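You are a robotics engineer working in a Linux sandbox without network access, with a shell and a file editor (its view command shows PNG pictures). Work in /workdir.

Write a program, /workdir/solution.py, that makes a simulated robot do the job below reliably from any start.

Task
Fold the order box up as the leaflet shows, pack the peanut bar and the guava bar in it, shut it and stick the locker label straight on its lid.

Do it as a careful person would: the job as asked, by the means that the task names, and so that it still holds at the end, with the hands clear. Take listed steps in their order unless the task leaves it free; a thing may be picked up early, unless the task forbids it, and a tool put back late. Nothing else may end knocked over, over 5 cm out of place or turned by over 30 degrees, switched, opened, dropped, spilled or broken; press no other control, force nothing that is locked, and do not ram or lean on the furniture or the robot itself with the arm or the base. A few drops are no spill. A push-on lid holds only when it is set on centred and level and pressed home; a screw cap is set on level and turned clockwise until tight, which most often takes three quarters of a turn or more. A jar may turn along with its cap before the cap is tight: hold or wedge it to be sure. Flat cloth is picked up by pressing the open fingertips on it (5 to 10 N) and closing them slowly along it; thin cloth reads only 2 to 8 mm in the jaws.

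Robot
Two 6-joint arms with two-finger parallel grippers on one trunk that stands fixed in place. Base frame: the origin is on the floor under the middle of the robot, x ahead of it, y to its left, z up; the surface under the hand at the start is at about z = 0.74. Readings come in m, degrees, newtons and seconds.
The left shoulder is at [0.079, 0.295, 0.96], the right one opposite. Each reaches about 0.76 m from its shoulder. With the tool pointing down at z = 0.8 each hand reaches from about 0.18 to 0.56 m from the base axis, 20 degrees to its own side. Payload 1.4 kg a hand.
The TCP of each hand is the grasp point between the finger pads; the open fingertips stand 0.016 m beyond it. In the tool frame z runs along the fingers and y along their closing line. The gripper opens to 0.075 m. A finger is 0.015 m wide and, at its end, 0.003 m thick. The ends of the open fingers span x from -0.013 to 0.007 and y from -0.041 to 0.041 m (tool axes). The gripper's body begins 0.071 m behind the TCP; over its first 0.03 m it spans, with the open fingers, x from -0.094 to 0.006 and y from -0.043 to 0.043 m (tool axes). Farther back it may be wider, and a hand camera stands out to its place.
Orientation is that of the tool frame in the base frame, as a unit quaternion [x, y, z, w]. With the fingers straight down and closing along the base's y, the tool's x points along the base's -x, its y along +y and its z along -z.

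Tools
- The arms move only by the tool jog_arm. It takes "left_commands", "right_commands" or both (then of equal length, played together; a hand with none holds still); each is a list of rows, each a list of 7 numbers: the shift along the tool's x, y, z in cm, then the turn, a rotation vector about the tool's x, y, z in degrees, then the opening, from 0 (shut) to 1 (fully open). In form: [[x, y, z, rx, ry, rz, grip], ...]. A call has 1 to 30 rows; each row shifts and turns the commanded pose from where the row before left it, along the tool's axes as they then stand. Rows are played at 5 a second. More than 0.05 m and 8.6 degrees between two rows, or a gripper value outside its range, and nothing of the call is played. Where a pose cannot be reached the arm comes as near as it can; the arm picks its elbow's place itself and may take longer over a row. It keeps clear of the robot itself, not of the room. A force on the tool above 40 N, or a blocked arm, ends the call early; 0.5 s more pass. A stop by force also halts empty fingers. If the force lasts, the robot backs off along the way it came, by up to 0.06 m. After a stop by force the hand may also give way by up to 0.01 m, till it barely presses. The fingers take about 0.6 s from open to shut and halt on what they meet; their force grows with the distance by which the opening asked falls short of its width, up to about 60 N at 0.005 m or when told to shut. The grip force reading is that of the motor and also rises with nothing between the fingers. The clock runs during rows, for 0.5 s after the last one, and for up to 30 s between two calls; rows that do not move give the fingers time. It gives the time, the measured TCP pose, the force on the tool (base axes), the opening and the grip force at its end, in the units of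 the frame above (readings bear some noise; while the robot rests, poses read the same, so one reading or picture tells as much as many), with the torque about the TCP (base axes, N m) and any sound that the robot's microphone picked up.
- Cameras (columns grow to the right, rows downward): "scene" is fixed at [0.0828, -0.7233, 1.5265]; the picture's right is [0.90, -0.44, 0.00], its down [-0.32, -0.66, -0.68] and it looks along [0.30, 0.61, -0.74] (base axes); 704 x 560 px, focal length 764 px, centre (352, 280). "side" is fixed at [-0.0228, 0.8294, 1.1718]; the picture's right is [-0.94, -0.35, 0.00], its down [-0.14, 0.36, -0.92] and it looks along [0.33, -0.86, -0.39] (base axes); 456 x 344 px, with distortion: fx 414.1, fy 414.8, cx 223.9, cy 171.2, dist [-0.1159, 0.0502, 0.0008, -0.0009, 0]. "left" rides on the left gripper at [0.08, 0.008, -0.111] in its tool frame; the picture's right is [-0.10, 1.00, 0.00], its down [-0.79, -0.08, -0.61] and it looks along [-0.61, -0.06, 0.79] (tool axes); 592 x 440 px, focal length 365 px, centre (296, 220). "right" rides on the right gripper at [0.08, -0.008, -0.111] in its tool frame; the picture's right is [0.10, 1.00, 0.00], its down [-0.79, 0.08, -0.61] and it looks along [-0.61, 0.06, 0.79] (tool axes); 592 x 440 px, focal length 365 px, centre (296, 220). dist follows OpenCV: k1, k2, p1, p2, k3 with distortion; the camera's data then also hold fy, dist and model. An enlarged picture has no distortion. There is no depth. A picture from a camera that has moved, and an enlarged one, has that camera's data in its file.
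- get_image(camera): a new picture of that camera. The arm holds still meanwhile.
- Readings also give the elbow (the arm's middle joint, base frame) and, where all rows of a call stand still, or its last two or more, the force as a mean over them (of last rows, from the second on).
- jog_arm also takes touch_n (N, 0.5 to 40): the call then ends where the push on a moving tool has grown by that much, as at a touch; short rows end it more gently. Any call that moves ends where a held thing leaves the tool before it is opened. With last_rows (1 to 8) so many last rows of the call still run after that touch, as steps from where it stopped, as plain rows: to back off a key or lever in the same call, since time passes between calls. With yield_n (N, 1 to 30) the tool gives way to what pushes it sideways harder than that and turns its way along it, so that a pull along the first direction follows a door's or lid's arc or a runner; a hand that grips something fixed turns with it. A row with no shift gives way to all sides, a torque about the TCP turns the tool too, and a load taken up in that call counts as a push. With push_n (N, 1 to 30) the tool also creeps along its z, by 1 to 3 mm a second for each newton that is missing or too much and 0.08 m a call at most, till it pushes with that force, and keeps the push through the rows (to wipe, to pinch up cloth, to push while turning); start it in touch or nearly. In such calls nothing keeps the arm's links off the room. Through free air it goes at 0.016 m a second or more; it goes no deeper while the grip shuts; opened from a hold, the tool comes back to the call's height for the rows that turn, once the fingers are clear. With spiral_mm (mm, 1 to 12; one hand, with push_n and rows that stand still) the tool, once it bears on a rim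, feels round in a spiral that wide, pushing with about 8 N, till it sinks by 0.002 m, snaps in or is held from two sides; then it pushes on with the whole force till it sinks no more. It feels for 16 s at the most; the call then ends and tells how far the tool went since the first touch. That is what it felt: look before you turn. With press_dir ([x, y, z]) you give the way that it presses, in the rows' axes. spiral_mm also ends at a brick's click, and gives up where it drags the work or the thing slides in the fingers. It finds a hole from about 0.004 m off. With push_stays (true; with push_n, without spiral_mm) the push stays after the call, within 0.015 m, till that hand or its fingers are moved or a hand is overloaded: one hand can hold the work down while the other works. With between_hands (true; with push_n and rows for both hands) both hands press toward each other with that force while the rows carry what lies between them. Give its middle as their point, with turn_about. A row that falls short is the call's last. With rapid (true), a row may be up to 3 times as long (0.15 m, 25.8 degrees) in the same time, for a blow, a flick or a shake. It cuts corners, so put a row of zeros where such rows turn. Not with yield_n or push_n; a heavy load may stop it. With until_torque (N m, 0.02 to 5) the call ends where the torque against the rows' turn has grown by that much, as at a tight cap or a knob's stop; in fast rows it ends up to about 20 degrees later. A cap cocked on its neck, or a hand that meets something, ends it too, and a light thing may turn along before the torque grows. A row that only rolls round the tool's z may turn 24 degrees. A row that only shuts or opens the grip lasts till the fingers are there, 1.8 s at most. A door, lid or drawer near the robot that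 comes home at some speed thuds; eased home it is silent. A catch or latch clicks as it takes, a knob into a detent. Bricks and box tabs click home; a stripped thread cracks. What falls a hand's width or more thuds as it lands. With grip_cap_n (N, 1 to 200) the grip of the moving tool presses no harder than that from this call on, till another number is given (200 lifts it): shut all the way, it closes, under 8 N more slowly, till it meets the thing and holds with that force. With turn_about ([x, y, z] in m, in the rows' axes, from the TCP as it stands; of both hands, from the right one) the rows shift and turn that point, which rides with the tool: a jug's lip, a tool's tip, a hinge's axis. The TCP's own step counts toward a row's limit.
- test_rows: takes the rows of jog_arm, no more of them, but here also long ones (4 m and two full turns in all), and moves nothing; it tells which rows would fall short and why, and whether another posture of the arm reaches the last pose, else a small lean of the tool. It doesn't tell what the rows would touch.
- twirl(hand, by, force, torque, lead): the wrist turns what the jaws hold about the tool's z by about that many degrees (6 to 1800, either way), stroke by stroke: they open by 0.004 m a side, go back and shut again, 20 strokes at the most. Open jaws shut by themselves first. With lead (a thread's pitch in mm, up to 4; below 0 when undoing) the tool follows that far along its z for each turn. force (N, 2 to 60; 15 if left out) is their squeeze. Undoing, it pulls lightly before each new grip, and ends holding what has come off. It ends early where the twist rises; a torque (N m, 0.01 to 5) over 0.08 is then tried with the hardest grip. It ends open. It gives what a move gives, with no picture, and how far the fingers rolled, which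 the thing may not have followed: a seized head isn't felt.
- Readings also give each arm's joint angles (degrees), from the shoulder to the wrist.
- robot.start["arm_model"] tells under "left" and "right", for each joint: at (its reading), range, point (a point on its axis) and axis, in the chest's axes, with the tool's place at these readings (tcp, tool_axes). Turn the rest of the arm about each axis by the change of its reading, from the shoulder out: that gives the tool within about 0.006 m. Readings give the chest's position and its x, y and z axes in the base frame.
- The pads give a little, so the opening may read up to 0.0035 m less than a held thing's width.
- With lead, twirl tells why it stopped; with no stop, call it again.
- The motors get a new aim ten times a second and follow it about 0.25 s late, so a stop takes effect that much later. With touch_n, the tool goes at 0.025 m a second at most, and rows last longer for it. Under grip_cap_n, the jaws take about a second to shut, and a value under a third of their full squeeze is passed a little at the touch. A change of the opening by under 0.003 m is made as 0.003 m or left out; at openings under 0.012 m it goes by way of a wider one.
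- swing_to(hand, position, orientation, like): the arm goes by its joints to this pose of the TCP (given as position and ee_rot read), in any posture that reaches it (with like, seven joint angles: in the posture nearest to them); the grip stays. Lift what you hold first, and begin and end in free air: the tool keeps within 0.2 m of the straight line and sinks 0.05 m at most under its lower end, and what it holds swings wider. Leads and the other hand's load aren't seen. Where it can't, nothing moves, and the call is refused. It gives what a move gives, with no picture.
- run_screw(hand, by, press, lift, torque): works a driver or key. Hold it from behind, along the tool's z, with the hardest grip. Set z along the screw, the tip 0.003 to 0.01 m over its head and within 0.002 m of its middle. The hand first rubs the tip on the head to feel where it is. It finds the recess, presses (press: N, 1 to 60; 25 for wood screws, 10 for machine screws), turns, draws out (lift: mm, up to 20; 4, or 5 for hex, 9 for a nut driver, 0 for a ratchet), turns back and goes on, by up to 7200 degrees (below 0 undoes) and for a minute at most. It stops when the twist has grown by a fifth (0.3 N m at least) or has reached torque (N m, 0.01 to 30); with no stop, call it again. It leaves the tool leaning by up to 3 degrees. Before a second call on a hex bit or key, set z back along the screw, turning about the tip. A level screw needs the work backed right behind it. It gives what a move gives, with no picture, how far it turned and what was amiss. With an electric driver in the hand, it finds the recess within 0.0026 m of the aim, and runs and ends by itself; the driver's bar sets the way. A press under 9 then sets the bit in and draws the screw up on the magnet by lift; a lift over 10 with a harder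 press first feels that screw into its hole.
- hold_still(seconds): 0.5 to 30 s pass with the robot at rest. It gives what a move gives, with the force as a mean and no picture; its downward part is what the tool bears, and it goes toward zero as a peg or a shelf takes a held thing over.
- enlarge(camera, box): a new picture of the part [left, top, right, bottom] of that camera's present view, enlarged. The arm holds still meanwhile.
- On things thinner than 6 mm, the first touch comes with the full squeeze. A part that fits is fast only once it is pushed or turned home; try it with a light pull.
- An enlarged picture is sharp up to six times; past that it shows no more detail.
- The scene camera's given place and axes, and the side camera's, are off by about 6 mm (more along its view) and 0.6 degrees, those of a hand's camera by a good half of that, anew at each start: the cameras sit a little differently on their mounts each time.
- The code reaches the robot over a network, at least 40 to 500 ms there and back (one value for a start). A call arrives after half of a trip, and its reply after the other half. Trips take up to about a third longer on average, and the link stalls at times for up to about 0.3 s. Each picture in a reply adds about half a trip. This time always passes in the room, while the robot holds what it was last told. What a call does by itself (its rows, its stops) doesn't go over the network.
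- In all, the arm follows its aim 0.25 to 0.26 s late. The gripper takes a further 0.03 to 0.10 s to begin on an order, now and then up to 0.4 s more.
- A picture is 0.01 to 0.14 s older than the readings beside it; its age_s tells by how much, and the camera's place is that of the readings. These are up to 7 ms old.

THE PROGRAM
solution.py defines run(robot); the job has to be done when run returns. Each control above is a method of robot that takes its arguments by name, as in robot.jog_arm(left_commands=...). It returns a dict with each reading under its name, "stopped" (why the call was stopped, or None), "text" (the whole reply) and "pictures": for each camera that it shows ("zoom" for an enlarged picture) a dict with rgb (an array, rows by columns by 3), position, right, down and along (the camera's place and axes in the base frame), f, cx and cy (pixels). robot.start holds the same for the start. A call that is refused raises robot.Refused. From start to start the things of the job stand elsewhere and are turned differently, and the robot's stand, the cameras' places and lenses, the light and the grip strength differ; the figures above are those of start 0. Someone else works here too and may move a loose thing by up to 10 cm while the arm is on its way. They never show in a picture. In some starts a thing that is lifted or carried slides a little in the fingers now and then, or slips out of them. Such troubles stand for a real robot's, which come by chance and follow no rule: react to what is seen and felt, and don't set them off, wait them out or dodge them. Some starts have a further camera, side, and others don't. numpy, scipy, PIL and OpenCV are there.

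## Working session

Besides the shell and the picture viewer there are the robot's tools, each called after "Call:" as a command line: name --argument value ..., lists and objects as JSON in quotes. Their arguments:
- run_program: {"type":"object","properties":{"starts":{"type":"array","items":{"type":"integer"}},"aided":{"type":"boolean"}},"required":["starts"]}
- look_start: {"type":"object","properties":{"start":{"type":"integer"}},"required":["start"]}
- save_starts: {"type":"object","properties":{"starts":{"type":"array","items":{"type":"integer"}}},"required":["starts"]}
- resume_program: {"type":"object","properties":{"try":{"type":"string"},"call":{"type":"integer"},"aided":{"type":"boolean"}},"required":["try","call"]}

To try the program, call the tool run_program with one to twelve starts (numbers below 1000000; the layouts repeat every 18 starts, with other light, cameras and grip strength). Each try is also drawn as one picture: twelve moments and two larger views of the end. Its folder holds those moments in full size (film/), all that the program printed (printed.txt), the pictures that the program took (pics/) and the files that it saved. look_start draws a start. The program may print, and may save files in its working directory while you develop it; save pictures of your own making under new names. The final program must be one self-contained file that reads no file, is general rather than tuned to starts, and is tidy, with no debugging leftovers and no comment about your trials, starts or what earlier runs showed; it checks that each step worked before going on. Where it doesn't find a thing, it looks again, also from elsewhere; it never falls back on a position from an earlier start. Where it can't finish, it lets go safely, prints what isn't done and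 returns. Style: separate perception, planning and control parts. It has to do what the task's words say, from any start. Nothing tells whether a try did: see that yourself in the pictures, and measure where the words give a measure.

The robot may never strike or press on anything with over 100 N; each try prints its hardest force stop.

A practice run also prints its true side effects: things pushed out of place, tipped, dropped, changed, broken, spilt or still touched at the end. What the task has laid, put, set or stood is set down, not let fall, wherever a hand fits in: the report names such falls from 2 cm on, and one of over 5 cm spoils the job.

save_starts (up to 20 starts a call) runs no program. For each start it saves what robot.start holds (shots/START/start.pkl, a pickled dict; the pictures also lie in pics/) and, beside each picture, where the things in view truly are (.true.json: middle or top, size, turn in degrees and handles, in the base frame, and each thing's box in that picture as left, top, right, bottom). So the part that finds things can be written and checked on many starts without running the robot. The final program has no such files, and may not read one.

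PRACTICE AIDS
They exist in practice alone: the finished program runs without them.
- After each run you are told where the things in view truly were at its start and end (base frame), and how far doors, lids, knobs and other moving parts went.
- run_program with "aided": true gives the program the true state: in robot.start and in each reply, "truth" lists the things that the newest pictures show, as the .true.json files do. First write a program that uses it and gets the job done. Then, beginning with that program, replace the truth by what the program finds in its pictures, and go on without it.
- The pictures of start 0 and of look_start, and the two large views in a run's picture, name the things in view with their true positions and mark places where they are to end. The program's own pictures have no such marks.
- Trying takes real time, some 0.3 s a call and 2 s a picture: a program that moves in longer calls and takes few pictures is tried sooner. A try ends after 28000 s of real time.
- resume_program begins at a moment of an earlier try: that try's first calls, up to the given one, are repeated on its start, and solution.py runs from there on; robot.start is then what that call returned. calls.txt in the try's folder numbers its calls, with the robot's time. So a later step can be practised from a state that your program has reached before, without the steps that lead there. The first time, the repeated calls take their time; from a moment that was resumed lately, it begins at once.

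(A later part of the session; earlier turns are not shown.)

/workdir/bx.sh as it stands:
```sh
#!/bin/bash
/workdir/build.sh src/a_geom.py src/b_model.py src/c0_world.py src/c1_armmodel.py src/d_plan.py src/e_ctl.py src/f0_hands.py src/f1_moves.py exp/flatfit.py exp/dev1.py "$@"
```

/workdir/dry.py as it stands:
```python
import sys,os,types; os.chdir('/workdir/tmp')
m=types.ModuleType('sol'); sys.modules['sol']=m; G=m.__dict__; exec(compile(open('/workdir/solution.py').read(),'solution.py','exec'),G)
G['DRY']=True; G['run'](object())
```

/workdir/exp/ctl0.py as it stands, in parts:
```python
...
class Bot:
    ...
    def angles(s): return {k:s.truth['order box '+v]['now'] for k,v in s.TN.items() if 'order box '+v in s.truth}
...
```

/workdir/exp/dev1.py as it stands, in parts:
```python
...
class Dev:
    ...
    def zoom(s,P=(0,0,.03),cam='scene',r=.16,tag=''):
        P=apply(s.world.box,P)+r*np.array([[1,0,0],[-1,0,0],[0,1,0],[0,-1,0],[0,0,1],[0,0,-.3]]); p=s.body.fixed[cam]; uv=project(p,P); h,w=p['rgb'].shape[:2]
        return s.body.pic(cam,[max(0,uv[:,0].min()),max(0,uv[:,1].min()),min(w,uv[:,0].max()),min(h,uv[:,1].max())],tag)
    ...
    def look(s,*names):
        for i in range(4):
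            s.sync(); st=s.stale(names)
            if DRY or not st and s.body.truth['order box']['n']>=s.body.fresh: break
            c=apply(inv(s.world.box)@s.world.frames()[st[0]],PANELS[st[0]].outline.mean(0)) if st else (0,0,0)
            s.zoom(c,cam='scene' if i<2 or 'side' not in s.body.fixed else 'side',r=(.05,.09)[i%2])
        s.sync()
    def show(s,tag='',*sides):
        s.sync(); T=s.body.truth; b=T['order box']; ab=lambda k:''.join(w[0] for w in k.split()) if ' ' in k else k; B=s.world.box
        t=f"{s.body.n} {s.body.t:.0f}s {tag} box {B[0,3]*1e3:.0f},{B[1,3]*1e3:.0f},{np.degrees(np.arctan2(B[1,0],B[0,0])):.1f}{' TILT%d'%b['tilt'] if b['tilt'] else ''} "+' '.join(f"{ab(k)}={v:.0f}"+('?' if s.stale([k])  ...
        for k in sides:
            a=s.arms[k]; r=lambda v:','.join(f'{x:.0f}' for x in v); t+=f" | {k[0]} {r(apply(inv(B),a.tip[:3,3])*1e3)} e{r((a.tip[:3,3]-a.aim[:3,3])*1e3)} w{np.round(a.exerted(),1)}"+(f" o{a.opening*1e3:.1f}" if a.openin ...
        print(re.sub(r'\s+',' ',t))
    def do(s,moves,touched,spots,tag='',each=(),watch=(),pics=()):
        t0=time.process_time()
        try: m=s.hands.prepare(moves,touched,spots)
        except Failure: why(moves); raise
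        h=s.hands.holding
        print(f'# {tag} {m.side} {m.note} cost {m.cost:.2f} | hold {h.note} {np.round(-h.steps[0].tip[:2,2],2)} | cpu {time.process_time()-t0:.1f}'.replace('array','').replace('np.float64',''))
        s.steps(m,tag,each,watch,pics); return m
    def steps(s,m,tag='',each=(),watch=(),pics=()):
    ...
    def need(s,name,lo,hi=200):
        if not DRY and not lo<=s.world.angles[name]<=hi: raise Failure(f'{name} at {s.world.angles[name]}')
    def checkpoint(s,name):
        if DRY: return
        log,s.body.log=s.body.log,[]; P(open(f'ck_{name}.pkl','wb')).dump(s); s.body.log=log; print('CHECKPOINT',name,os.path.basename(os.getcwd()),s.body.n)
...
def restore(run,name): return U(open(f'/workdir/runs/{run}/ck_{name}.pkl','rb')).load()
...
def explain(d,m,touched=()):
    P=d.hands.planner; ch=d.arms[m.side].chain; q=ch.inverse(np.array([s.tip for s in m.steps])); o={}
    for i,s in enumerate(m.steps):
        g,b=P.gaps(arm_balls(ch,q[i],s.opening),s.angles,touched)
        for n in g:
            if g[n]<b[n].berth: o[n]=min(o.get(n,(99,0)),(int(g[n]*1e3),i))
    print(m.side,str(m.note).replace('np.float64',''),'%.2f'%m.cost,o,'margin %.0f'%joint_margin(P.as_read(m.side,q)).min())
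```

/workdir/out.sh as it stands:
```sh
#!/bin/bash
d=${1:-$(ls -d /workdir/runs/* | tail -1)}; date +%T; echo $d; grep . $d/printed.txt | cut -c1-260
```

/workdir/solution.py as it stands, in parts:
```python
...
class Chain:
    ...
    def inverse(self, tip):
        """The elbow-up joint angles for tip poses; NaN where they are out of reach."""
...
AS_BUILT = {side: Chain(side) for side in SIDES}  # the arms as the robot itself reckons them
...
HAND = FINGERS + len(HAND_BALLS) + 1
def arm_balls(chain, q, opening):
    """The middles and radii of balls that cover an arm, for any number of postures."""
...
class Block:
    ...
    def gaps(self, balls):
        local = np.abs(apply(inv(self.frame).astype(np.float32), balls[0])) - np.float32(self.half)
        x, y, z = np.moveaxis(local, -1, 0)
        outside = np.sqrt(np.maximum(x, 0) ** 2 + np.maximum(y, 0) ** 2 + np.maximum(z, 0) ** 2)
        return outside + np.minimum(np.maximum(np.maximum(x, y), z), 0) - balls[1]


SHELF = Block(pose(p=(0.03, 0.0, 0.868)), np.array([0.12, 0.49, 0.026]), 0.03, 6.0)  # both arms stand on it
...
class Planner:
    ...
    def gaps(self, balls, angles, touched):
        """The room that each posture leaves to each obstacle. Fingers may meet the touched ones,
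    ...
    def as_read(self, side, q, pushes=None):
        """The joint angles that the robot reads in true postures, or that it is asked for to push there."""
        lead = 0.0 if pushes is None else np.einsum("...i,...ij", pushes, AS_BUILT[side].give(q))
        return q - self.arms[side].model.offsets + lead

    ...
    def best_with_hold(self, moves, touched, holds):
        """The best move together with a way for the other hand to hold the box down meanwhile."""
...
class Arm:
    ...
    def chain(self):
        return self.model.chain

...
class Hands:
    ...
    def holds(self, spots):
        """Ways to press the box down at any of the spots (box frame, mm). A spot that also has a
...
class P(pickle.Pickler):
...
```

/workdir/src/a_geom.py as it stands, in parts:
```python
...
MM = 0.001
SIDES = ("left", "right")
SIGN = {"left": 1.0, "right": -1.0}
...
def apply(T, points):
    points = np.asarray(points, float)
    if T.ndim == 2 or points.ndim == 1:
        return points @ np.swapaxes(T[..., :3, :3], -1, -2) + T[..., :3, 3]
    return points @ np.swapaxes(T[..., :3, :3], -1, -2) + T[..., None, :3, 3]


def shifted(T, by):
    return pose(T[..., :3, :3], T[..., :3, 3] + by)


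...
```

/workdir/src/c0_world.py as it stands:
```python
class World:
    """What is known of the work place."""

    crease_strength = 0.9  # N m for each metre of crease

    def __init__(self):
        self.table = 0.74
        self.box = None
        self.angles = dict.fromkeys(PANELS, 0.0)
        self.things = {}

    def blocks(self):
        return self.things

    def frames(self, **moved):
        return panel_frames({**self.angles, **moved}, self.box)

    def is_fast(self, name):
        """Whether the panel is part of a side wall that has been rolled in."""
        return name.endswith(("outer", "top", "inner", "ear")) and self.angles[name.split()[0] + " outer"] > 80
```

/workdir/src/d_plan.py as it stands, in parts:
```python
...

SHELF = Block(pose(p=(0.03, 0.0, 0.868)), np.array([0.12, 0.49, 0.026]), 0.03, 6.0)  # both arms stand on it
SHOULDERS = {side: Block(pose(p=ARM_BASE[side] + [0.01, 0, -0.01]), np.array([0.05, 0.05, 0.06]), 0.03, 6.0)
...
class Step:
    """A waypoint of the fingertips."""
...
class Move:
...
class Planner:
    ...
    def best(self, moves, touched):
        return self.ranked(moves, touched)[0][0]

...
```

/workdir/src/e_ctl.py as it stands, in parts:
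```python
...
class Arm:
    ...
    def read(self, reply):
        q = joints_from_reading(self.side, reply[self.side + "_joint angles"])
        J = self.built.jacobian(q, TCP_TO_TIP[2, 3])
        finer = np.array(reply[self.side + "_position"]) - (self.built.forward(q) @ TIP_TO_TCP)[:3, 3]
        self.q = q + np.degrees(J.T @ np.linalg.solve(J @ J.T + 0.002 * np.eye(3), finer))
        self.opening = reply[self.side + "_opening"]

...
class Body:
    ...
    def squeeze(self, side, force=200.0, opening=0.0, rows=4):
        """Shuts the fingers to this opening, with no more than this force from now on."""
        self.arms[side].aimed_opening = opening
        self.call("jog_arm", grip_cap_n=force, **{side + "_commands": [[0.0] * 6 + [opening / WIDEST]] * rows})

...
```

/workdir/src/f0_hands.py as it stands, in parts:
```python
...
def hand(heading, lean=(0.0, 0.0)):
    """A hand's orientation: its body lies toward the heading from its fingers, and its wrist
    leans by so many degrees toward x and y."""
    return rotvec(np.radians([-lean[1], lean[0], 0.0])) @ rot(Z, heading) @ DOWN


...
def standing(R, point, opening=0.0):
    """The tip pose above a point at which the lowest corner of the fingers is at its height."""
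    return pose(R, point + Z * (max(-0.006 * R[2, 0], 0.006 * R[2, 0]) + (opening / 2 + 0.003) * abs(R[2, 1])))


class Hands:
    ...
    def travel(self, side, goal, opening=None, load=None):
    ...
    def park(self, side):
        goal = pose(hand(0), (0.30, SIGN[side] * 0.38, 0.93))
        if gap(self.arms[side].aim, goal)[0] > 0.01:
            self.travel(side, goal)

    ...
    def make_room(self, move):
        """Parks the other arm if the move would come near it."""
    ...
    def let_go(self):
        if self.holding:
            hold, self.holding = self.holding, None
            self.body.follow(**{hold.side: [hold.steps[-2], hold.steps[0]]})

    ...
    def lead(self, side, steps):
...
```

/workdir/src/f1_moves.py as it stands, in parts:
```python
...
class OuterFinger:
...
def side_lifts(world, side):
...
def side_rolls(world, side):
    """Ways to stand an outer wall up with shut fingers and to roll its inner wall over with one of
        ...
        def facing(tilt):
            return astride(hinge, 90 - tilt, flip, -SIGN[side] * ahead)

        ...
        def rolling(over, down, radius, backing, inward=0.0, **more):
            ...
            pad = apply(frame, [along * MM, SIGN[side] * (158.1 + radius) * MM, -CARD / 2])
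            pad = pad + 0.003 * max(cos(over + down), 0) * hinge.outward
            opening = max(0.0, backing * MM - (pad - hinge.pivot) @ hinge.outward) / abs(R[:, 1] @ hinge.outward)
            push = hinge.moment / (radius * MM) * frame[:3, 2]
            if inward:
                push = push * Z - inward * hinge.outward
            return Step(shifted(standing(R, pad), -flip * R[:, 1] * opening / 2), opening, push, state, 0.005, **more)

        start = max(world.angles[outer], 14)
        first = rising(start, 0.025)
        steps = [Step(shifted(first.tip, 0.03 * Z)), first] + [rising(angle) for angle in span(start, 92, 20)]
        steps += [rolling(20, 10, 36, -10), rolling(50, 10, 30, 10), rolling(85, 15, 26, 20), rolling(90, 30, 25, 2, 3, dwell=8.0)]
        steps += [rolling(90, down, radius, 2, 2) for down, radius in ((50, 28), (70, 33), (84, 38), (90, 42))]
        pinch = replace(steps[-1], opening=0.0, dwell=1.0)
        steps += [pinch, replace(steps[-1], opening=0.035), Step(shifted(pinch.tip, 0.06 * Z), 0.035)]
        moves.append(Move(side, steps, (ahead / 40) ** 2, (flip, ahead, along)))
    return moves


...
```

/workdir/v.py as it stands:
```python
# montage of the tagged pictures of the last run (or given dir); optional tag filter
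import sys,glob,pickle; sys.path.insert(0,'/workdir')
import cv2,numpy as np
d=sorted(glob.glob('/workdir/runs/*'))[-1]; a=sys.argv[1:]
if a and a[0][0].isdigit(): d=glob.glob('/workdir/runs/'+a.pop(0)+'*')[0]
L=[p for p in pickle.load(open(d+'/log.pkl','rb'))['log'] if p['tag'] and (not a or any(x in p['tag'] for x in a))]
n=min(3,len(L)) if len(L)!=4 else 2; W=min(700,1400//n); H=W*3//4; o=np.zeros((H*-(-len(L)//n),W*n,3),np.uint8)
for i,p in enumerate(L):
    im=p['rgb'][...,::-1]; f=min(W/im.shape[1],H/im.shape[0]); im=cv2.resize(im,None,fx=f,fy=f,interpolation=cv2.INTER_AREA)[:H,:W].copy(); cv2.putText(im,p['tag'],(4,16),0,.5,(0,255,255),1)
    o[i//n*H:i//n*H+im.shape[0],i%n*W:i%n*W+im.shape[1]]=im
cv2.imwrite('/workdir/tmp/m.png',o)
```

```bash
cd /workdir && ./out.sh
```

```text
08:28:19
/workdir/runs/064_start4
left (-1, 24, -10) 5.13 {'tuck': (-3, 14), 'left wing': (4, 9), 'lid': (4, 9)} margin 22
148 460s roll8 box 349,34,0.0 front=88 back=92 lid=1? tuck=1? lfe=90 lbe=90 lw=-2 lo=90 lt=46 li=17 rfe=90 rbe=90 | l -9,80,76 e2,-4,1 w[-0.9 0. -1.3] o41.4
149 463s roll9 box 349,34,0.0 front=88 back=92 lid=1? tuck=1? lfe=90 lbe=90 lw=-2 lo=86 lt=80 li=25 rfe=90 rbe=90 | l -10,87,50 e1,-0,-1 w[-1.1 1.8 -2. ] o56.1
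151 473s roll10 box 349,34,0.0 front=88 back=91 lid=1? tuck=1? lfe=90 lbe=90 lw=-2 lo=87 lt=88 li=38 rfe=90 rbe=90 | l -11,81,46 e-1,2,-0 w[-0.3 -3.1 -3.8] o30.1
152 474s roll12 box 349,34,0.3 front=88 back=91 lid=1? tuck=1? lfe=89 lbe=90 lw=-2? lo=89 lt=97 li=61 rfe=90 rbe=90 | l -9,83,32 e2,-1,2 w[ 0.4 -1.9 -2.7] o21.9
153 476s roll14 box 349,34,0.3 front=88 back=91 lid=1? tuck=1? lfe=90 lbe=90 lw=-2? lo=90 lt=84 li=79 rfe=90 rbe=90 | l -7,84,32 e3,-6,14 w[ 4.8 -3.4 -13.1] o16.8
155 479s roll15 box 349,34,0.3 front=88 back=91 lid=1? tuck=1? lfe=90 lbe=90 lw=-2? lo=90 lt=83 li=82 rfe=90 rbe=90 | l -7,83,32 e3,-7,14 w[ 4.8 -3.3 -13.2] o16.6
156 481s roll17 box 349,34,0.2 front=88 back=91 lid=1? tuck=1? lfe=90 lbe=90 lw=-2 lo=90 lt=82 li=46 rfe=90 rbe=90 | l -12,86,79 e-2,-4,0 w[ 0.7 1.3 -0.3] o35.0
CHECKPOINT rolled 064_start4 156
```

```bash
cd /workdir && python3 - <<'E'
s=open('src/f1_moves.py').read()
s=s.replace('''[rolling(90, down, radius, 2, 2) for down, radius in ((50, 28), (70, 33), (84, 38), (90, 42))]''','''[rolling(*stage, 2, 2) for stage in ((90, 45, 34), (90, 60, 43), (78, 86, 45), (70, 104, 45))]''')
open('src/f1_moves.py','w').write(s)
E
cat > exp/e27.py <<'E'
def main(robot):
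    global D
    d=D=restore('060_start4','hold'); w=d.world; H=d.hands
    k='left'; W=[k+' outer',k+' top',k+' inner']; T=W+[k+' front ear',k+' back ear']
    m=H.planner.best(side_rolls(w,k),T); explain(d,m,T); H.travel(k,m.steps[0].tip,0.)
    m.steps=m.steps[:-3]; s=m.steps[-1];  r=lambda:print('   ',[w.angles[n] for n in W])
    d.steps(m,'roll',(10,12,13),T)
    d.checkpoint('rolled')
    d.body.squeeze(k,8); d.look(*W); d.show('pinch',k); r()
    H.lead(k,[Step(s.tip,0.,-8*Z,dwell=1.)]); d.look(*W); d.show(f'press',k); r()
    H.lead(k,[Step(s.tip,.016)]); d.look(*W); d.show(f'open',k); r()
    H.lead(k,[Step(s.tip,.035),Step(shifted(s.tip,.06*Z),.035)]); d.look(*W); d.show(f'up',k); r(); d.checkpoint('up')
E
./bx.sh exp/e27.py && python3 dry.py | grep EXC
```

```text
(no output)
```

Call:
resume_program --try "060_start4" --call 141 --aided true

```text
start 4: the program ran to its end; ended at 489 s after 20 calls; force stops 0; side effects: ob box is still touched; ob box right front ear is still touched; ob box right back ear is still touched; ob box right side is still touched; ob box lid is still touched; picture: runs/065_start4/film.png
truly, at the start (base frame, m): order box middle [0.365, 0.065, 0.741], turned -96.0 degrees; peanut bar middle [0.58, 0.353, 0.748], turned 123.0 degrees; order box inside top [0.369, 0.064, 0.743], turned -96.0 degrees; guava bar middle [0.319, 0.309, 0.748], turned 105.0 degrees; locker label middle [0.524, -0.265, 0.815], turned -123.0 degrees; order box right front ear middle [0.269, -0.04, 0.741], turned to -0.0 degrees (shut 90.0, open 0.0); order box right outer wall middle [0.352, -0.057, 0.741], turned to -0.0 degrees (shut 90.0, open 0.0); order box right wall top middle [0.348, -0.089, 0.741], turned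 to 0.0 degrees (shut 90.0, open 0.0); order box right inner wall middle [0.345, -0.121, 0.741], turned to 0.0 degrees (shut 90.0, open 0.0); order box front wall middle [0.281, 0.074, 0.741], turned to 0.0 degrees (shut 90.0, open 0.0); order box left front ear middle [0.294, 0.188, 0.741], turned to -0.0 degrees (shut 90.0, open 0.0); order box left inner wall middle [0.386, 0.25, 0.741], turned to 0.0 degrees (shut 90.0, open 0.0); order box left wall top middle [0.382, 0.219, 0.741], turned to 0.0 degrees (shut 90.0, open 0.0); order box left outer wall middle [0.379, 0.186, 0.741], turned to -0.0 degrees (shut 90.0, open 0.0); order box right back ear middle [0.436, -0.059, 0.741], turned to 0.0 degrees (shut 90.0, open 0.0); order box back wall middle [0.45, 0.055, 0.741], turned to -0.0 degrees (shut 90.0, open 0.0)
truly, at the end (base frame, m): order box middle [0.349, 0.034, 0.741], turned -90.0 degrees; peanut bar middle [0.58, 0.353, 0.748], turned 123.0 degrees; order box inside top [0.353, 0.034, 0.743], turned -90.0 degrees; guava bar middle [0.319, 0.309, 0.748], turned 105.0 degrees; locker label middle [0.524, -0.265, 0.815], turned -123.0 degrees; order box right front ear middle [0.317, -0.056, 0.77], turned to 90.2 degrees (shut 90.0, open 0.0); order box left inner wall middle [0.348, 0.135, 0.806], turned to 45.8 degrees (shut 90.0, open 0.0); order box right outer wall middle [0.35, -0.089, 0.742], turned to 0.2 degrees (shut 90.0, open 0.0); order box right back ear middle [0.381, -0.056, 0.769], turned to 90.2 degrees (shut 90.0, open 0.0); order box left wall top middle [0.348, 0.162, 0.791], turned to 56.9 degrees (shut 90.0, open 0.0); order box left front ear middle [0.316, 0.124, 0.77], turned to 89.8 degrees (shut 90.0, open 0.0); order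 box right wall top middle [0.35, -0.121, 0.742], turned to -0.2 degrees (shut 90.0, open 0.0); order box left outer wall middle [0.348, 0.145, 0.765], turned to 52.0 degrees (shut 90.0, open 0.0); order box left lid wing middle [0.406, 0.138, 0.855], turned to -0.9 degrees (shut 90.0, open 0.0); order box left back ear middle [0.379, 0.124, 0.769], turned to 89.1 degrees (shut 90.0, open 0.0); order box right inner wall middle [0.35, -0.153, 0.742], turned to 0.2 degrees (shut 90.0, open 0.0)
truly, parts that move: order box right front ear turns from 90 (shut) to 0 (open) degrees: -0 at the start, -0 to 90.3 on the way, 90.2 at the end; order box right outer wall turns from 90 (shut) to 0 (open) degrees: -0 at the start, -0 to 0.2 on the way, 0.2 at the end; order box right wall top turns from 90 (shut) to 0 (open) degrees: 0 at the start, -0.2 to 0 on the way, -0.2 at the end; order box right inner wall turns from 90 (shut) to 0 (open) degrees: 0 at the start, 0 to 0.2 on the way, 0.2 at the end; order box front wall turns from 90 (shut) to 0 (open) degrees: 0 at the start, 0 to 88.4 on the way, 88.2 at the end; order box left front ear turns from 90 (shut) to 0 (open) degrees: -0 at the start, -0 to 90.8 on the way, 89.8 at the end; order box left inner wall turns from 90 (shut) to 0 (open) degrees: 0 at the start, 0 to 79.9 on the way, 45.8 at the end; order box left wall top turns from 90 (shut) to 0 (open) degrees: 0 at the start, 0 to 99.2 on the way, 56.9 at the end
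```

```bash
cd /workdir && ./out.sh
```

```text
08:30:57
/workdir/runs/065_start4
left (-1, 24, -10) 5.11 {'tuck': (-3, 14), 'left wing': (4, 9), 'lid': (4, 9)} margin 22
  >> 148 stopped in row 9 (left hand): the held thing left the tool; the commanded pose is now the measured one
151 472s roll10 box 349,34,0.3 front=88 back=91 lid=1? tuck=1? lfe=91 lbe=90 lo=90 lt=93 li=27 rfe=90 rbe=90 | l -11,78,47 e0,0,0 w[ 0.4 -0.5 -1.2] o32.0
152 475s roll12 box 349,34,0.3 front=88 back=91 lid=1? tuck=1? lfe=91 lbe=90 lo=90 lt=99 li=47 rfe=90 rbe=90 | l -8,77,27 e2,-2,4 w[ 1. -2.6 -4.4] o31.7
  >> 153 stopped in row 2 (left hand): the held thing left the tool; the commanded pose is now the measured one
155 478s roll13 box 349,34,0.3 front=88 back=91 lid=1? tuck=1? lfe=90 lbe=90 lo=90 lt=93 li=67 rfe=90 rbe=90 | l -8,82,26 e-0,-0,0 w[ 0.6 -0.1 -1.6] o20.9
156 480s roll14 box 349,34,0.4 front=88 back=91 lid=1? tuck=1? lfe=90 lbe=90 lo=90 lt=84 li=80 rfe=90 rbe=90 | l -7,82,26 e3,-6,8 w[ 2.7 -2.6 -7.5] o18.9
CHECKPOINT rolled 065_start4 156
157 482s pinch box 349,34,0.4 front=88 back=91 lid=1? tuck=1? lfe=90 lbe=90 lo=90 lt=84 li=80 rfe=90 rbe=90 | l -7,83,26 e3,-5,8 w[ 2.5 -2.5 -7.2] o19.1
    [90.2, 84.1, 79.9]
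159 484s press box 349,34,0.3 front=88 back=91 lid=1? tuck=1? lfe=90 lbe=90 lo=90 lt=84 li=80 rfe=90 rbe=90 | l -7,84,25 e3,-3,7 w[ 2.2 -0.6 -14. ] o19.1
    [90.0, 84.4, 79.9]
160 486s open box 349,34,0.3 front=88 back=91 lid=1? tuck=1? lfe=90 lbe=90 lo=90 lt=84 li=80 rfe=90 rbe=90 | l -6,84,26 e4,-4,8 w[ 2.3 -0.6 -6.7] o19.1
    [90.0, 84.5, 79.9]
161 489s up box 349,34,0.5 front=88 back=91 lid=1? tuck=1? lfe=90 lbe=89 lo=52 lt=57 li=46 rfe=90 rbe=90 | l -7,90,79 e3,2,1 w[-0.6 -0.3 0.2] o35.2
    [52.0, 57.0, 45.8]
CHECKPOINT up 065_start4 161
```

```bash
cd /workdir && python3 - <<'E'
s=open('src/f1_moves.py').read()
s=s.replace('''[rolling(*stage, 2, 2) for stage in ((90, 45, 34), (90, 60, 43), (78, 86, 45), (70, 104, 45))]''','''[closing(25, 38, 4), closing(1.5, 38, 4), closing(1.5, 28, 1), closing(1.5, 18, 0), closing(3, 10, 0)]''')
s=s.replace('''        start = max(world.angles[outer], 14)''','''        def closing(height, opening, press):
            point = hinge.point(SIGN[side] * along, 2 - opening / 2, 0, height)
            return Step(standing(facing(0), point), opening * MM, -press * Z - 1.5 * hinge.outward,
                        {outer: 90.0, top: 90.0, inner: 100.0 - opening}, 0.005)

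        start = max(world.angles[outer], 14)''')
open('src/f1_moves.py','w').write(s)
E
sed -i 's/(10,12,13)/(10,12,13,14)/' exp/e27.py
./bx.sh exp/e27.py && python3 dry.py | grep EXC
```

```text
(no output)
```

Call:
resume_program --try "060_start4" --call 141 --aided true

```text
start 4: the program ran to its end; ended at 494 s after 24 calls; force stops 0; side effects: ob box is still touched; ob box right front ear is still touched; ob box right back ear is still touched; ob box right side is still touched; ob box lid is still touched; picture: runs/066_start4/film.png
truly, at the start (base frame, m): order box middle [0.365, 0.065, 0.741], turned -96.0 degrees; peanut bar middle [0.58, 0.353, 0.748], turned 123.0 degrees; order box inside top [0.369, 0.064, 0.743], turned -96.0 degrees; guava bar middle [0.319, 0.309, 0.748], turned 105.0 degrees; locker label middle [0.524, -0.265, 0.815], turned -123.0 degrees; order box right front ear middle [0.269, -0.04, 0.741], turned to -0.0 degrees (shut 90.0, open 0.0); order box right outer wall middle [0.352, -0.057, 0.741], turned to -0.0 degrees (shut 90.0, open 0.0); order box right wall top middle [0.348, -0.089, 0.741], turned to 0.0 degrees (shut 90.0, open 0.0); order box right inner wall middle [0.345, -0.121, 0.741], turned to 0.0 degrees (shut 90.0, open 0.0); order box front wall middle [0.281, 0.074, 0.741], turned to 0.0 degrees (shut 90.0, open 0.0); order box left front ear middle [0.294, 0.188, 0.741], turned to -0.0 degrees (shut 90.0, open 0.0); order box left inner wall middle [0.386, 0.25, 0.741], turned to 0.0 degrees (shut 90.0, open 0.0); order box left wall top middle [0.382, 0.219, 0.741], turned to 0.0 degrees (shut 90.0, open 0.0); order box left outer wall middle [0.379, 0.186, 0.741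], turned to -0.0 degrees (shut 90.0, open 0.0); order box right back ear middle [0.436, -0.059, 0.741], turned to 0.0 degrees (shut 90.0, open 0.0); order box back wall middle [0.45, 0.055, 0.741], turned to -0.0 degrees (shut 90.0, open 0.0)
truly, at the end (base frame, m): order box middle [0.35, 0.033, 0.741], turned -90.0 degrees; peanut bar middle [0.58, 0.353, 0.748], turned 123.0 degrees; order box inside top [0.354, 0.033, 0.743], turned -90.0 degrees; guava bar middle [0.319, 0.309, 0.748], turned 105.0 degrees; locker label middle [0.524, -0.265, 0.815], turned -123.0 degrees; order box left wall top middle [0.349, 0.123, 0.8], turned to 81.1 degrees (shut 90.0, open 0.0); order box right front ear middle [0.317, -0.057, 0.77], turned to 90.5 degrees (shut 90.0, open 0.0); order box right outer wall middle [0.35, -0.089, 0.742], turned to 0.2 degrees (shut 90.0, open 0.0); order box right back ear middle [0.381, -0.056, 0.769], turned to 90.5 degrees (shut 90.0, open 0.0); order box left inner wall middle [0.349, 0.12, 0.772], turned to 98.1 degrees (shut 90.0, open 0.0); order box left outer wall middle [0.349, 0.127, 0.771], turned to 89.6 degrees (shut 90.0, open 0.0); order box left front ear middle [0.317, 0.123, 0.77], turned to 89.6 degrees (shut 90.0, open 0.0); order box right wall top middle [0.35, -0.122, 0.742], turned to -0.2 degrees (shut 90.0, open 0.0); order box left back ear middle [0.381, 0.123, 0.769], turned to 89.5 degrees (shut 90.0, open 0.0); order box left lid wing middle [0.407, 0.137, 0.855], turned to -1.1 degrees (shut 90.0, open 0.0); order box right inner wall middle [0.35, -0.154, 0.742], turned to 0.2 degrees (shut 90.0, open 0.0)
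truly, parts that move: order box right front ear turns from 90 (shut) to 0 (open) degrees: -0 at the start, -0 to 90.5 on the way, 90.5 at the end; order box right outer wall turns from 90 (shut) to 0 (open) degrees: -0 at the start, -0 to 0.2 on the way, 0.2 at the end; order box right wall top turns from 90 (shut) to 0 (open) degrees: 0 at the start, -0.2 to 0 on the way, -0.2 at the end; order box right inner wall turns from 90 (shut) to 0 (open) degrees: 0 at the start, 0 to 0.2 on the way, 0.2 at the end; order box front wall turns from 90 (shut) to 0 (open) degrees: 0 at the start, 0 to 88.4 on the way, 87.9 at the end; order box left front ear turns from 90 (shut) to 0 (open) degrees: -0 at the start, -0 to 90.2 on the way, 89.6 at the end; order box left inner wall turns from 90 (shut) to 0 (open) degrees: 0 at the start, 0 to 100.9 on the way, 98.1 at the end; order box left wall top turns from 90 (shut) to 0 (open) degrees: 0 at the start, 0 to 98.8 on the way, 81.1 at the end
```

```bash
cd /workdir && ./out.sh
```

```text
08:33:45
/workdir/runs/066_start4
left (-1, 24, -10) 5.41 {'tuck': (-4, 15), 'left wing': (4, 9), 'lid': (4, 9)} margin 22
149 470s roll10 box 349,34,0.3 front=88 back=91 lid=1? tuck=1? lfe=90 lbe=90 lw=-1 lo=90 lt=95 li=26 rfe=90 rbe=90 | l -12,79,46 e-2,-1,-0 w[ 0.2 -2.7 -3.4] o30.6
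150 473s roll12 box 349,34,0.3 front=88 back=91 lid=1? tuck=1? lfe=90 lbe=90 lw=-1? lo=90 lt=99 li=52 rfe=90 rbe=90 | l -14,74,6 e-4,-2,2 w[ 1. -1.5 -6.4] o38.0
  >> 151 stopped in row 2 (left hand): the held thing left the tool; the commanded pose is now the measured one
153 476s roll13 box 349,34,0.3 front=88 back=91 lid=1? tuck=1? lfe=90 lbe=90 lw=-1? lo=89 lt=90 li=73 rfe=90 rbe=90 | l -14,81,6 e0,0,0 w[ 0.4 -0.2 -1.4] o26.7
  >> 154 stopped in row 4 (left hand): the held thing left the tool; the commanded pose is now the measured one
156 480s roll14 box 349,34,0.5 front=88 back=91 lid=1? tuck=1? lfe=90 lbe=90 lw=-1? lo=90 lt=71 li=101 rfe=90 rbe=90 | l -13,85,6 e0,0,0 w[ 0.5 -0.1 -1.6] o17.0
  >> 157 stopped in row 3 (left hand): the held thing left the tool; the commanded pose is now the measured one
  >> 160 heard: click, click
160 485s roll15 box 350,33,0.3 front=88 back=91 lid=1? tuck=1? lfe=90 lbe=90 lw=-1? lo=90 lt=80 li=99 rfe=90 rbe=90 | l -12,88,6 e-1,-3,1 w[ 0.4 -1.6 -1.1] o10.1
CHECKPOINT rolled 066_start4 160
161 487s pinch box 350,33,0.3 front=88 back=91 lid=1? tuck=1? lfe=90 lbe=90 lw=-1? lo=90 lt=81 li=99 rfe=90 rbe=90 | l -12,89,6 e-1,-3,1 w[ 0.4 -1.6 -1.1] o9.0
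    [90.3, 81.1, 99.4]
163 490s press box 350,33,0.3 front=88 back=91 lid=1? tuck=1? lfe=90 lbe=90 lw=-1? lo=90 lt=81 li=99 rfe=90 rbe=90 | l -13,89,5 e-2,-2,-0 w[ 0.2 -0. -8.3] o9.0
    [90.3, 81.1, 99.4]
164 491s open box 350,33,0.3 front=88 back=91 lid=1? tuck=1? lfe=90 lbe=90 lw=-1? lo=90 lt=81 li=99 rfe=90 rbe=90 | l -12,92,6 e-1,1,1 w[ 0.3 -0.6 -1.3] o15.9
    [89.6, 81.1, 98.8]
165 494s up box 350,33,0.2 front=88 back=91 lid=1? tuck=1? lfe=90 lbe=90 lw=-1 lo=90 lt=81 li=98 rfe=90 rbe=90 | l -7,95,67 e4,4,1 w[-0.5 -1.1 -0.8] o35.0
    [89.6, 81.1, 98.1]
CHECKPOINT up 066_start4 165
```

```bash
cd /workdir && cat > exp/e29.py <<'E'
def top_presses(w,side):
    ms=[]
    for turn,lean,ahead in product((90,-90),(-10,0,10),(0,-10)):
        tip=standing(w.box[:3,:3]@hand(turn,(ahead,lean)),apply(w.box,[-.012,SIGN[side]*.087,.0596]))
        ms.append(Move(side,[Step(shifted(tip,.025*Z)),Step(shifted(tip,.006*Z),exact=True),Step(tip,pace=.003),Step(tip,0.,-16*Z,dwell=1.),Step(tip),Step(shifted(tip,.025*Z))],abs(lean)/20+abs(ahead)/20,(turn,lean,ahead)))
    return ms
def main(robot):
    global D
    d=D=restore('066_start4','up'); w=d.world; H=d.hands
    def press(k):
        W=[k+' outer',k+' top',k+' inner']; T=W+[k+' front ear',k+' back ear']
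        m=H.planner.best(top_presses(w,k),T); explain(d,m,T); H.make_room(m); H.travel(k,m.steps[0].tip,0.); d.steps(m,'top',(3,),T)
    t=d.arms['right'].aim; H.holding=None
    H.lead('right',[Step(t),Step(t,.025),Step(shifted(t,.07*Z),.025)]); d.look('front','back'); d.show('free')
    for k in SIDES: d.body.squeeze(k,200,.025,1)
    press('left'); d.checkpoint('left')
    k='right'; W=[k+' outer',k+' top',k+' inner']; T=W+[k+' front ear',k+' back ear']; sp=[(-10,30,1.5,0),(-10,50,1.5,0),(-10,30,1.5,90)]
    d.do(side_lifts(w,k),W,sp,'lift',watch=W); d.need(W[0],8)
    d.do(side_rolls(w,k),T,sp,'roll',(10,14),T); d.need(W[2],85); H.let_go()
    press('right'); d.checkpoint('tray')
    for k in SIDES: H.park(k)
    d.look('front','back','lid','tuck','left wing','right wing'); d.show('end'); d.zoom(P=(0,0,.08),tag='end',r=.2); d.checkpoint('parked')
E
./bx.sh exp/e29.py && python3 dry.py
```

```text
166 494s free box 350,33,0.2 front=88 back=91 lid=1? tuck=1? lfe=90 lbe=90 lw=-1 lo=90 lt=81 li=98 rfe=90 rbe=90
left (-90, 0, -10) 0.50 {} margin 48
# lift right (1, 0) cost 3.13 | hold (-10, 30, 1.5, 90) [-0.5 -0. ] | cpu 0.5
# roll right (1, 24, -10) cost 7.28 | hold (-10, 50, 1.5, 0) [-0.    0.64] | cpu 0.5
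right (90, 0, -10) 0.50 {} margin 35
200 494s end box 350,33,0.2 front=88 back=91 lid=1? tuck=1? lfe=90 lbe=90 lw=-1 lo=90 lt=81 li=98 rfe=90 rbe=90 ro=90 rt=90 ri=82
```

Call:
resume_program --try "066_start4" --call 165 --aided true

```text
start 4: the program ran to its end; ended at 523 s after 13 calls; force stops 0; side effects: ob box is still touched; picture: runs/067_start4/film.png
truly, at the start (base frame, m): order box middle [0.365, 0.065, 0.741], turned -96.0 degrees; peanut bar middle [0.58, 0.353, 0.748], turned 123.0 degrees; order box inside top [0.369, 0.064, 0.743], turned -96.0 degrees; guava bar middle [0.319, 0.309, 0.748], turned 105.0 degrees; locker label middle [0.524, -0.265, 0.815], turned -123.0 degrees; order box right front ear middle [0.269, -0.04, 0.741], turned to -0.0 degrees (shut 90.0, open 0.0); order box right outer wall middle [0.352, -0.057, 0.741], turned to -0.0 degrees (shut 90.0, open 0.0); order box right wall top middle [0.348, -0.089, 0.741], turned to 0.0 degrees (shut 90.0, open 0.0); order box right inner wall middle [0.345, -0.121, 0.741], turned to 0.0 degrees (shut 90.0, open 0.0); order box front wall middle [0.281, 0.074, 0.741], turned to 0.0 degrees (shut 90.0, open 0.0); order box left front ear middle [0.294, 0.188, 0.741], turned to -0.0 degrees (shut 90.0, open 0.0); order box left inner wall middle [0.386, 0.25, 0.741], turned to 0.0 degrees (shut 90.0, open 0.0); order box left wall top middle [0.382, 0.219, 0.741], turned to 0.0 degrees (shut 90.0, open 0.0); order box left outer wall middle [0.379, 0.186, 0.741], turned to -0.0 degrees (shut 90.0, open 0.0); order box right back ear middle [0.436, -0.059, 0.741], turned to 0.0 degrees (shut 90.0, open 0.0); order box back wall middle [0.45, 0.055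, 0.741], turned to -0.0 degrees (shut 90.0, open 0.0)
truly, at the end (base frame, m): order box middle [0.353, 0.033, 0.741], turned -89.0 degrees; peanut bar middle [0.58, 0.353, 0.748], turned 123.0 degrees; order box inside top [0.357, 0.033, 0.743], turned -89.0 degrees; guava bar middle [0.319, 0.309, 0.748], turned 105.0 degrees; locker label middle [0.524, -0.265, 0.815], turned -123.0 degrees; order box front wall middle [0.296, 0.032, 0.77], turned to 87.9 degrees (shut 90.0, open 0.0); order box left inner wall middle [0.351, 0.119, 0.771], turned to 88.5 degrees (shut 90.0, open 0.0); order box left front ear middle [0.318, 0.122, 0.77], turned to 89.5 degrees (shut 90.0, open 0.0); order box left outer wall middle [0.351, 0.126, 0.771], turned to 89.5 degrees (shut 90.0, open 0.0); order box left wall top middle [0.351, 0.123, 0.799], turned to 90.8 degrees (shut 90.0, open 0.0); order box left back ear middle [0.382, 0.124, 0.769], turned to 89.5 degrees (shut 90.0, open 0.0); order box back wall middle [0.41, 0.034, 0.771], turned to 90.4 degrees (shut 90.0, open 0.0); order box right front ear middle [0.323, -0.058, 0.77], turned to 90.5 degrees (shut 90.0, open 0.0); order box lid middle [0.41, 0.034, 0.854], turned to -1.4 degrees (shut 90.0, open 0.0); order box right back ear middle [0.387, -0.056, 0.769], turned to 90.5 degrees (shut 90.0, open 0.0); order box left lid wing middle [0.408, 0.138, 0.855], turned to -1.1 degrees (shut 90.0, open 0.0)
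truly, parts that move: order box right front ear turns from 90 (shut) to 0 (open) degrees: -0 at the start, -0 to 90.5 on the way, 90.5 at the end; order box right outer wall turns from 90 (shut) to 0 (open) degrees: -0 at the start, -0 to 0.2 on the way, 0 at the end; order box right wall top turns from 90 (shut) to 0 (open) degrees: 0 at the start, -0.2 to 0 on the way, -0.2 at the end; order box right inner wall turns from 90 (shut) to 0 (open) degrees: 0 at the start, 0 to 0.2 on the way, 0.2 at the end; order box front wall turns from 90 (shut) to 0 (open) degrees: 0 at the start, 0 to 88.4 on the way, 87.9 at the end; order box left front ear turns from 90 (shut) to 0 (open) degrees: -0 at the start, -0 to 90.2 on the way, 89.5 at the end; order box left inner wall turns from 90 (shut) to 0 (open) degrees: 0 at the start, 0 to 100.9 on the way, 88.5 at the end; order box left wall top turns from 90 (shut) to 0 (open) degrees: 0 at the start, 0 to 98.8 on the way, 90.8 at the end
```

```bash
cd /workdir && ./out.sh; python3 v.py
```

```text
08:36:50
/workdir/runs/067_start4
166 497s free box 352,33,1.4 front=88 back=91 lid=-2 tuck=1? lfe=90 lbe=90 lw=-1 lo=90 lt=81 li=98 rfe=90 rbe=90
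left (-90, 0, -10) 0.50 {} margin 47
174 513s top3 box 352,33,1.5 front=88 back=90 lid=-2 tuck=1 lfe=90 lbe=90 lw=-1 lo=90 lt=91 li=89 rfe=90 rbe=90? | l -15,86,59 e-3,-1,-1 w[ 0.3 0.2 -16. ]
175 515s top5 box 353,33,1.5 front=88 back=90 lid=-2 tuck=1 lfe=90 lbe=90 lw=-1 lo=90 lt=91 li=88 rfe=90 rbe=90? | l -12,86,86 e0,-1,1 w[ 0.1 0.1 -0.6]
CHECKPOINT left 067_start4 175
  >> 177 left hand out of reach, approached as far as the arm can: row 9 (row 9: the arm would meet the robot's body; short by 0.017 m and 3.0 degrees)
  why 45 right (1, 0) step 21 [ 7. 31. 17. 39. 30.  7.] shelf 8 101
  why 42 right (1, 15) step 12 [11. 29. 39.  3. 21. 16.] shelf 7 68
  why 21 right (1, -15) step 21 [ 8. 46. -4. 63. 31. -1.] shelf 4 106
EXC Failure('a move ended early: out of reach') [('main', 1390), ('do', 1303), ('prepare', 836), ('take_hold', 825), ('follow', 680), ('_play', 711)]Traceback (most recent call last):
  File "/workdir/v.py", line 7, in <module>
    n=min(3,len(L)) if len(L)!=4 else 2; W=min(700,1400//n); H=W*3//4; o=np.zeros((H*-(-len(L)//n),W*n,3),np.uint8)
                                                   ~~~~^^~
ZeroDivisionError: integer division or modulo by zero
```

View /workdir/tmp/m.png

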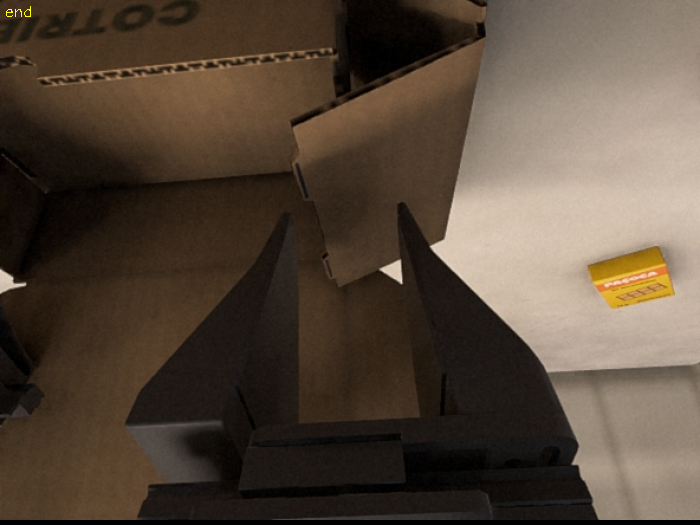

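```bash
cd /workdir && cat > tmp/t1.py <<'E'
import sys,os,types; os.chdir('/workdir/tmp')
m=types.ModuleType('sol'); sys.modules['sol']=m; G=m.__dict__; exec(compile(open('/workdir/solution.py').read(),'solution.py','exec'),G)
G['DRY']=True; G['ROBOT']=object()
exec('''
d=D=restore('067_start4','left'); w=d.world; H=d.hands; P=H.planner
k='right'; W=[k+' outer',k+' top',k+' inner']; sp=[(-10,30,1.5,0),(-10,50,1.5,0),(-10,30,1.5,90)]
mv,h=P.best_with_hold(side_lifts(w,k),W,H.holds(sp)); s=h.steps[-1]; print(h.note,s.tip)
q=d.arms['left'].chain.inverse(s.tip)
for f in (0,10,14,17,20):
    qq=P.as_read('left',q,-f*Z); b=arm_balls(AS_BUILT['left'],qq,s.opening); g=SHELF.gaps(b); print(f,g.min(),g.argmin(),HAND-1,b[0][HAND-1],b[0][g.argmin()])
''',G)
E
python3 tmp/t1.py; tail -3 runs/067_start4/calls.txt | cut -c1-300; ls tmp/*.py exp
```

```text
(-10, 30, 1.5, 90) [[-0.8657 -0.0262  0.4998  0.3418]
 [-0.0227  0.9997  0.0131  0.0632]
 [-0.5     0.     -0.866   0.746 ]
 [ 0.      0.      0.      1.    ]]
0 0.02568491106168693 49 49 [0.1881 0.065  0.8186] [0.1881 0.065  0.8186]
10 0.016032132948427952 49 49 [0.1681 0.0823 0.812 ] [0.1681 0.0823 0.812 ]
14 0.014302699654643133 49 49 [0.1602 0.0891 0.8103] [0.1602 0.0891 0.8103]
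17 0.013909776987049774 49 49 [0.1544 0.0941 0.8094] [0.1544 0.0941 0.8094]
20 0.01424052007496357 49 49 [0.1486 0.0991 0.8088] [0.1486 0.0991 0.8088]
176 519.7 s jog_arm
177 522.2 s jog_arm
178 523.2 s swing_to
tmp/cal.py
tmp/cal1.py
tmp/cal2.py
tmp/cal3.py
tmp/cal4.py
tmp/col.py
tmp/d2.py
tmp/d3.py
tmp/eardp.py
tmp/fing.py
tmp/fr.py
tmp/fr2.py
tmp/geo.py
tmp/kin0.py
tmp/lay.py
tmp/probe.py
tmp/probe2.py
tmp/probe3.py
tmp/r1.py
tmp/rect.py
tmp/t1.py
tmp/top.py
tmp/x.py

exp:
ctl0.py
dev0.py
dev1.py
e1.py
e10.py
e11.py
e12.py
e13.py
e14.py
e15.py
e16.py
e17.py
e18.py
e19.py
e2.py
e20.py
e21.py
e22.py
e23.py
e24.py
e25.py
e26.py
e27.py
e28.py
e29.py
e3.py
e4.py
e5.py
e6.py
e7.py
e8.py
e9.py
flatfit.py
```

```bash
cd /workdir && sed -i 's/SHELF = Block(pose(p=(0.03, 0.0, 0.868)), np.array(\[0.12, 0.49, 0.026\])/SHELF = Block(pose(p=(0.03, 0.0, 0.794)), np.array([0.12, 0.49, 0.1])/' src/d_plan.py && grep -n "^SHELF" src/d_plan.py && python3 - <<'E'
s=open('exp/e29.py').read()
s=s.replace("restore('066_start4','up')","restore('067_start4','left')")
a=s.index("    t=d.arms['right'].aim"); b=s.index("    k='right'; W")
open('exp/e29.py','w').write(s[:a]+s[b:])
E
./bx.sh exp/e29.py && python3 dry.py; rm tmp/m.png
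```

```text
67:SHELF = Block(pose(p=(0.03, 0.0, 0.794)), np.array([0.12, 0.49, 0.1]), 0.03, 6.0)  # both arms stand on it
# lift right (1, 0) cost 6.88 | hold (-10, 50, 1.5, 0) [-0.02  0.64] | cpu 0.4
# roll right (1, 24, -10) cost 5.59 | hold (-10, 50, 1.5, 0) [-0.02  0.64] | cpu 0.1
right (90, 0, -10) 0.50 {} margin 35
199 515s end box 353,33,1.5 front=88 back=90 lid=-2 tuck=1 lfe=90 lbe=90 lw=-1 lo=90 lt=91 li=88 rfe=90 rbe=90? ro=90? rt=90? ri=82?
```

Call:
resume_program --try "067_start4" --call 175 --aided true

```text
start 4: the program ran to its end; ended at 528 s after 4 calls; force stops 1, the hardest at 40 N; side effects: ob box left roll is still touched; picture: runs/068_start4/film.png
truly, at the start (base frame, m): order box middle [0.365, 0.065, 0.741], turned -96.0 degrees; peanut bar middle [0.58, 0.353, 0.748], turned 123.0 degrees; order box inside top [0.369, 0.064, 0.743], turned -96.0 degrees; guava bar middle [0.319, 0.309, 0.748], turned 105.0 degrees; locker label middle [0.524, -0.265, 0.815], turned -123.0 degrees; order box right front ear middle [0.269, -0.04, 0.741], turned to -0.0 degrees (shut 90.0, open 0.0); order box right outer wall middle [0.352, -0.057, 0.741], turned to -0.0 degrees (shut 90.0, open 0.0); order box right wall top middle [0.348, -0.089, 0.741], turned to 0.0 degrees (shut 90.0, open 0.0); order box right inner wall middle [0.345, -0.121, 0.741], turned to 0.0 degrees (shut 90.0, open 0.0); order box front wall middle [0.281, 0.074, 0.741], turned to 0.0 degrees (shut 90.0, open 0.0); order box left front ear middle [0.294, 0.188, 0.741], turned to -0.0 degrees (shut 90.0, open 0.0); order box left inner wall middle [0.386, 0.25, 0.741], turned to 0.0 degrees (shut 90.0, open 0.0); order box left wall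 top middle [0.382, 0.219, 0.741], turned to 0.0 degrees (shut 90.0, open 0.0); order box left outer wall middle [0.379, 0.186, 0.741], turned to -0.0 degrees (shut 90.0, open 0.0); order box right back ear middle [0.436, -0.059, 0.741], turned to 0.0 degrees (shut 90.0, open 0.0); order box back wall middle [0.45, 0.055, 0.741], turned to -0.0 degrees (shut 90.0, open 0.0)
truly, at the end (base frame, m): order box middle [0.373, 0.01, 0.741], turned -90.0 degrees; peanut bar middle [0.58, 0.353, 0.748], turned 123.0 degrees; order box inside top [0.377, 0.01, 0.743], turned -90.0 degrees; guava bar middle [0.319, 0.309, 0.748], turned 105.0 degrees; locker label middle [0.524, -0.265, 0.815], turned -123.0 degrees; order box left wall top middle [0.373, 0.1, 0.799], turned to 90.7 degrees (shut 90.0, open 0.0); order box left front ear middle [0.341, 0.1, 0.77], turned to 90.2 degrees (shut 90.0, open 0.0); order box left inner wall middle [0.373, 0.096, 0.771], turned to 88.5 degrees (shut 90.0, open 0.0); order box left outer wall middle [0.373, 0.103, 0.771], turned to 90.2 degrees (shut 90.0, open 0.0); order box front wall middle [0.316, 0.01, 0.77], turned to 88.9 degrees (shut 90.0, open 0.0); order box left lid wing middle [0.43, 0.114, 0.855], turned to -1.1 degrees (shut 90.0, open 0.0); order box lid middle [0.43, 0.01, 0.854], turned to -1.1 degrees (shut 90.0, open 0.0); order box back wall middle [0.43, 0.01, 0.771], turned to 90.4 degrees (shut 90.0, open 0.0); order box tuck flap middle [0.43, 0.01, 0.935], turned to 1.3 degrees (shut 90.0, open 0.0); order box right front ear middle [0.342, -0.08, 0.77], turned to 90.5 degrees (shut 90.0, open 0.0); order box right back ear middle [0.405, -0.079, 0.769], turned to 90.5 degrees (shut 90.0, open 0.0)
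truly, parts that move: order box right front ear turns from 90 (shut) to 0 (open) degrees: -0 at the start, -0 to 90.5 on the way, 90.5 at the end; order box right outer wall turns from 90 (shut) to 0 (open) degrees: -0 at the start, -0 to 0.2 on the way, 0 at the end; order box right wall top turns from 90 (shut) to 0 (open) degrees: 0 at the start, -0.2 to 0 on the way, -0.2 at the end; order box right inner wall turns from 90 (shut) to 0 (open) degrees: 0 at the start, 0 to 0.2 on the way, 0.2 at the end; order box front wall turns from 90 (shut) to 0 (open) degrees: 0 at the start, 0 to 88.9 on the way, 88.9 at the end; order box left front ear turns from 90 (shut) to 0 (open) degrees: -0 at the start, -0 to 90.2 on the way, 90.2 at the end; order box left inner wall turns from 90 (shut) to 0 (open) degrees: 0 at the start, 0 to 98.1 on the way, 88.5 at the end; order box left wall top turns from 90 (shut) to 0 (open) degrees: 0 at the start, 0 to 90.8 on the way, 90.7 at the end
```

```bash
cd /workdir && ./out.sh; python3 v.py
```

```text
08:38:33
/workdir/runs/068_start4
  >> 178 stopped in row 11 (left hand): the force on the tool passed its limit at 40 N (the readings are from after the stop); the commanded pose is now the measured one
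  why 45 right (1, 0) step 21 [ 7. 31. 17. 39. 30.  7.] shelf 8 101
  why 42 right (1, 15) step 12 [11. 29. 39.  3. 21. 16.] shelf 7 68
  why 21 right (1, -15) step 21 [ 8. 46. -4. 63. 31. -1.] shelf 4 106
EXC Failure('a move ended early: stopped in row 11 (left hand): the force on the tool passed its limit at 40 N (the readings are from after the stop); the commanded pose is now the measured one') [('main', 1386), ('do', 1303), ('prepare', 836), ('take_hold', 8Traceback (most recent call last):
  File "/workdir/v.py", line 7, in <module>
    n=min(3,len(L)) if len(L)!=4 else 2; W=min(700,1400//n); H=W*3//4; o=np.zeros((H*-(-len(L)//n),W*n,3),np.uint8)
                                                   ~~~~^^~
ZeroDivisionError: integer division or modulo by zero
```

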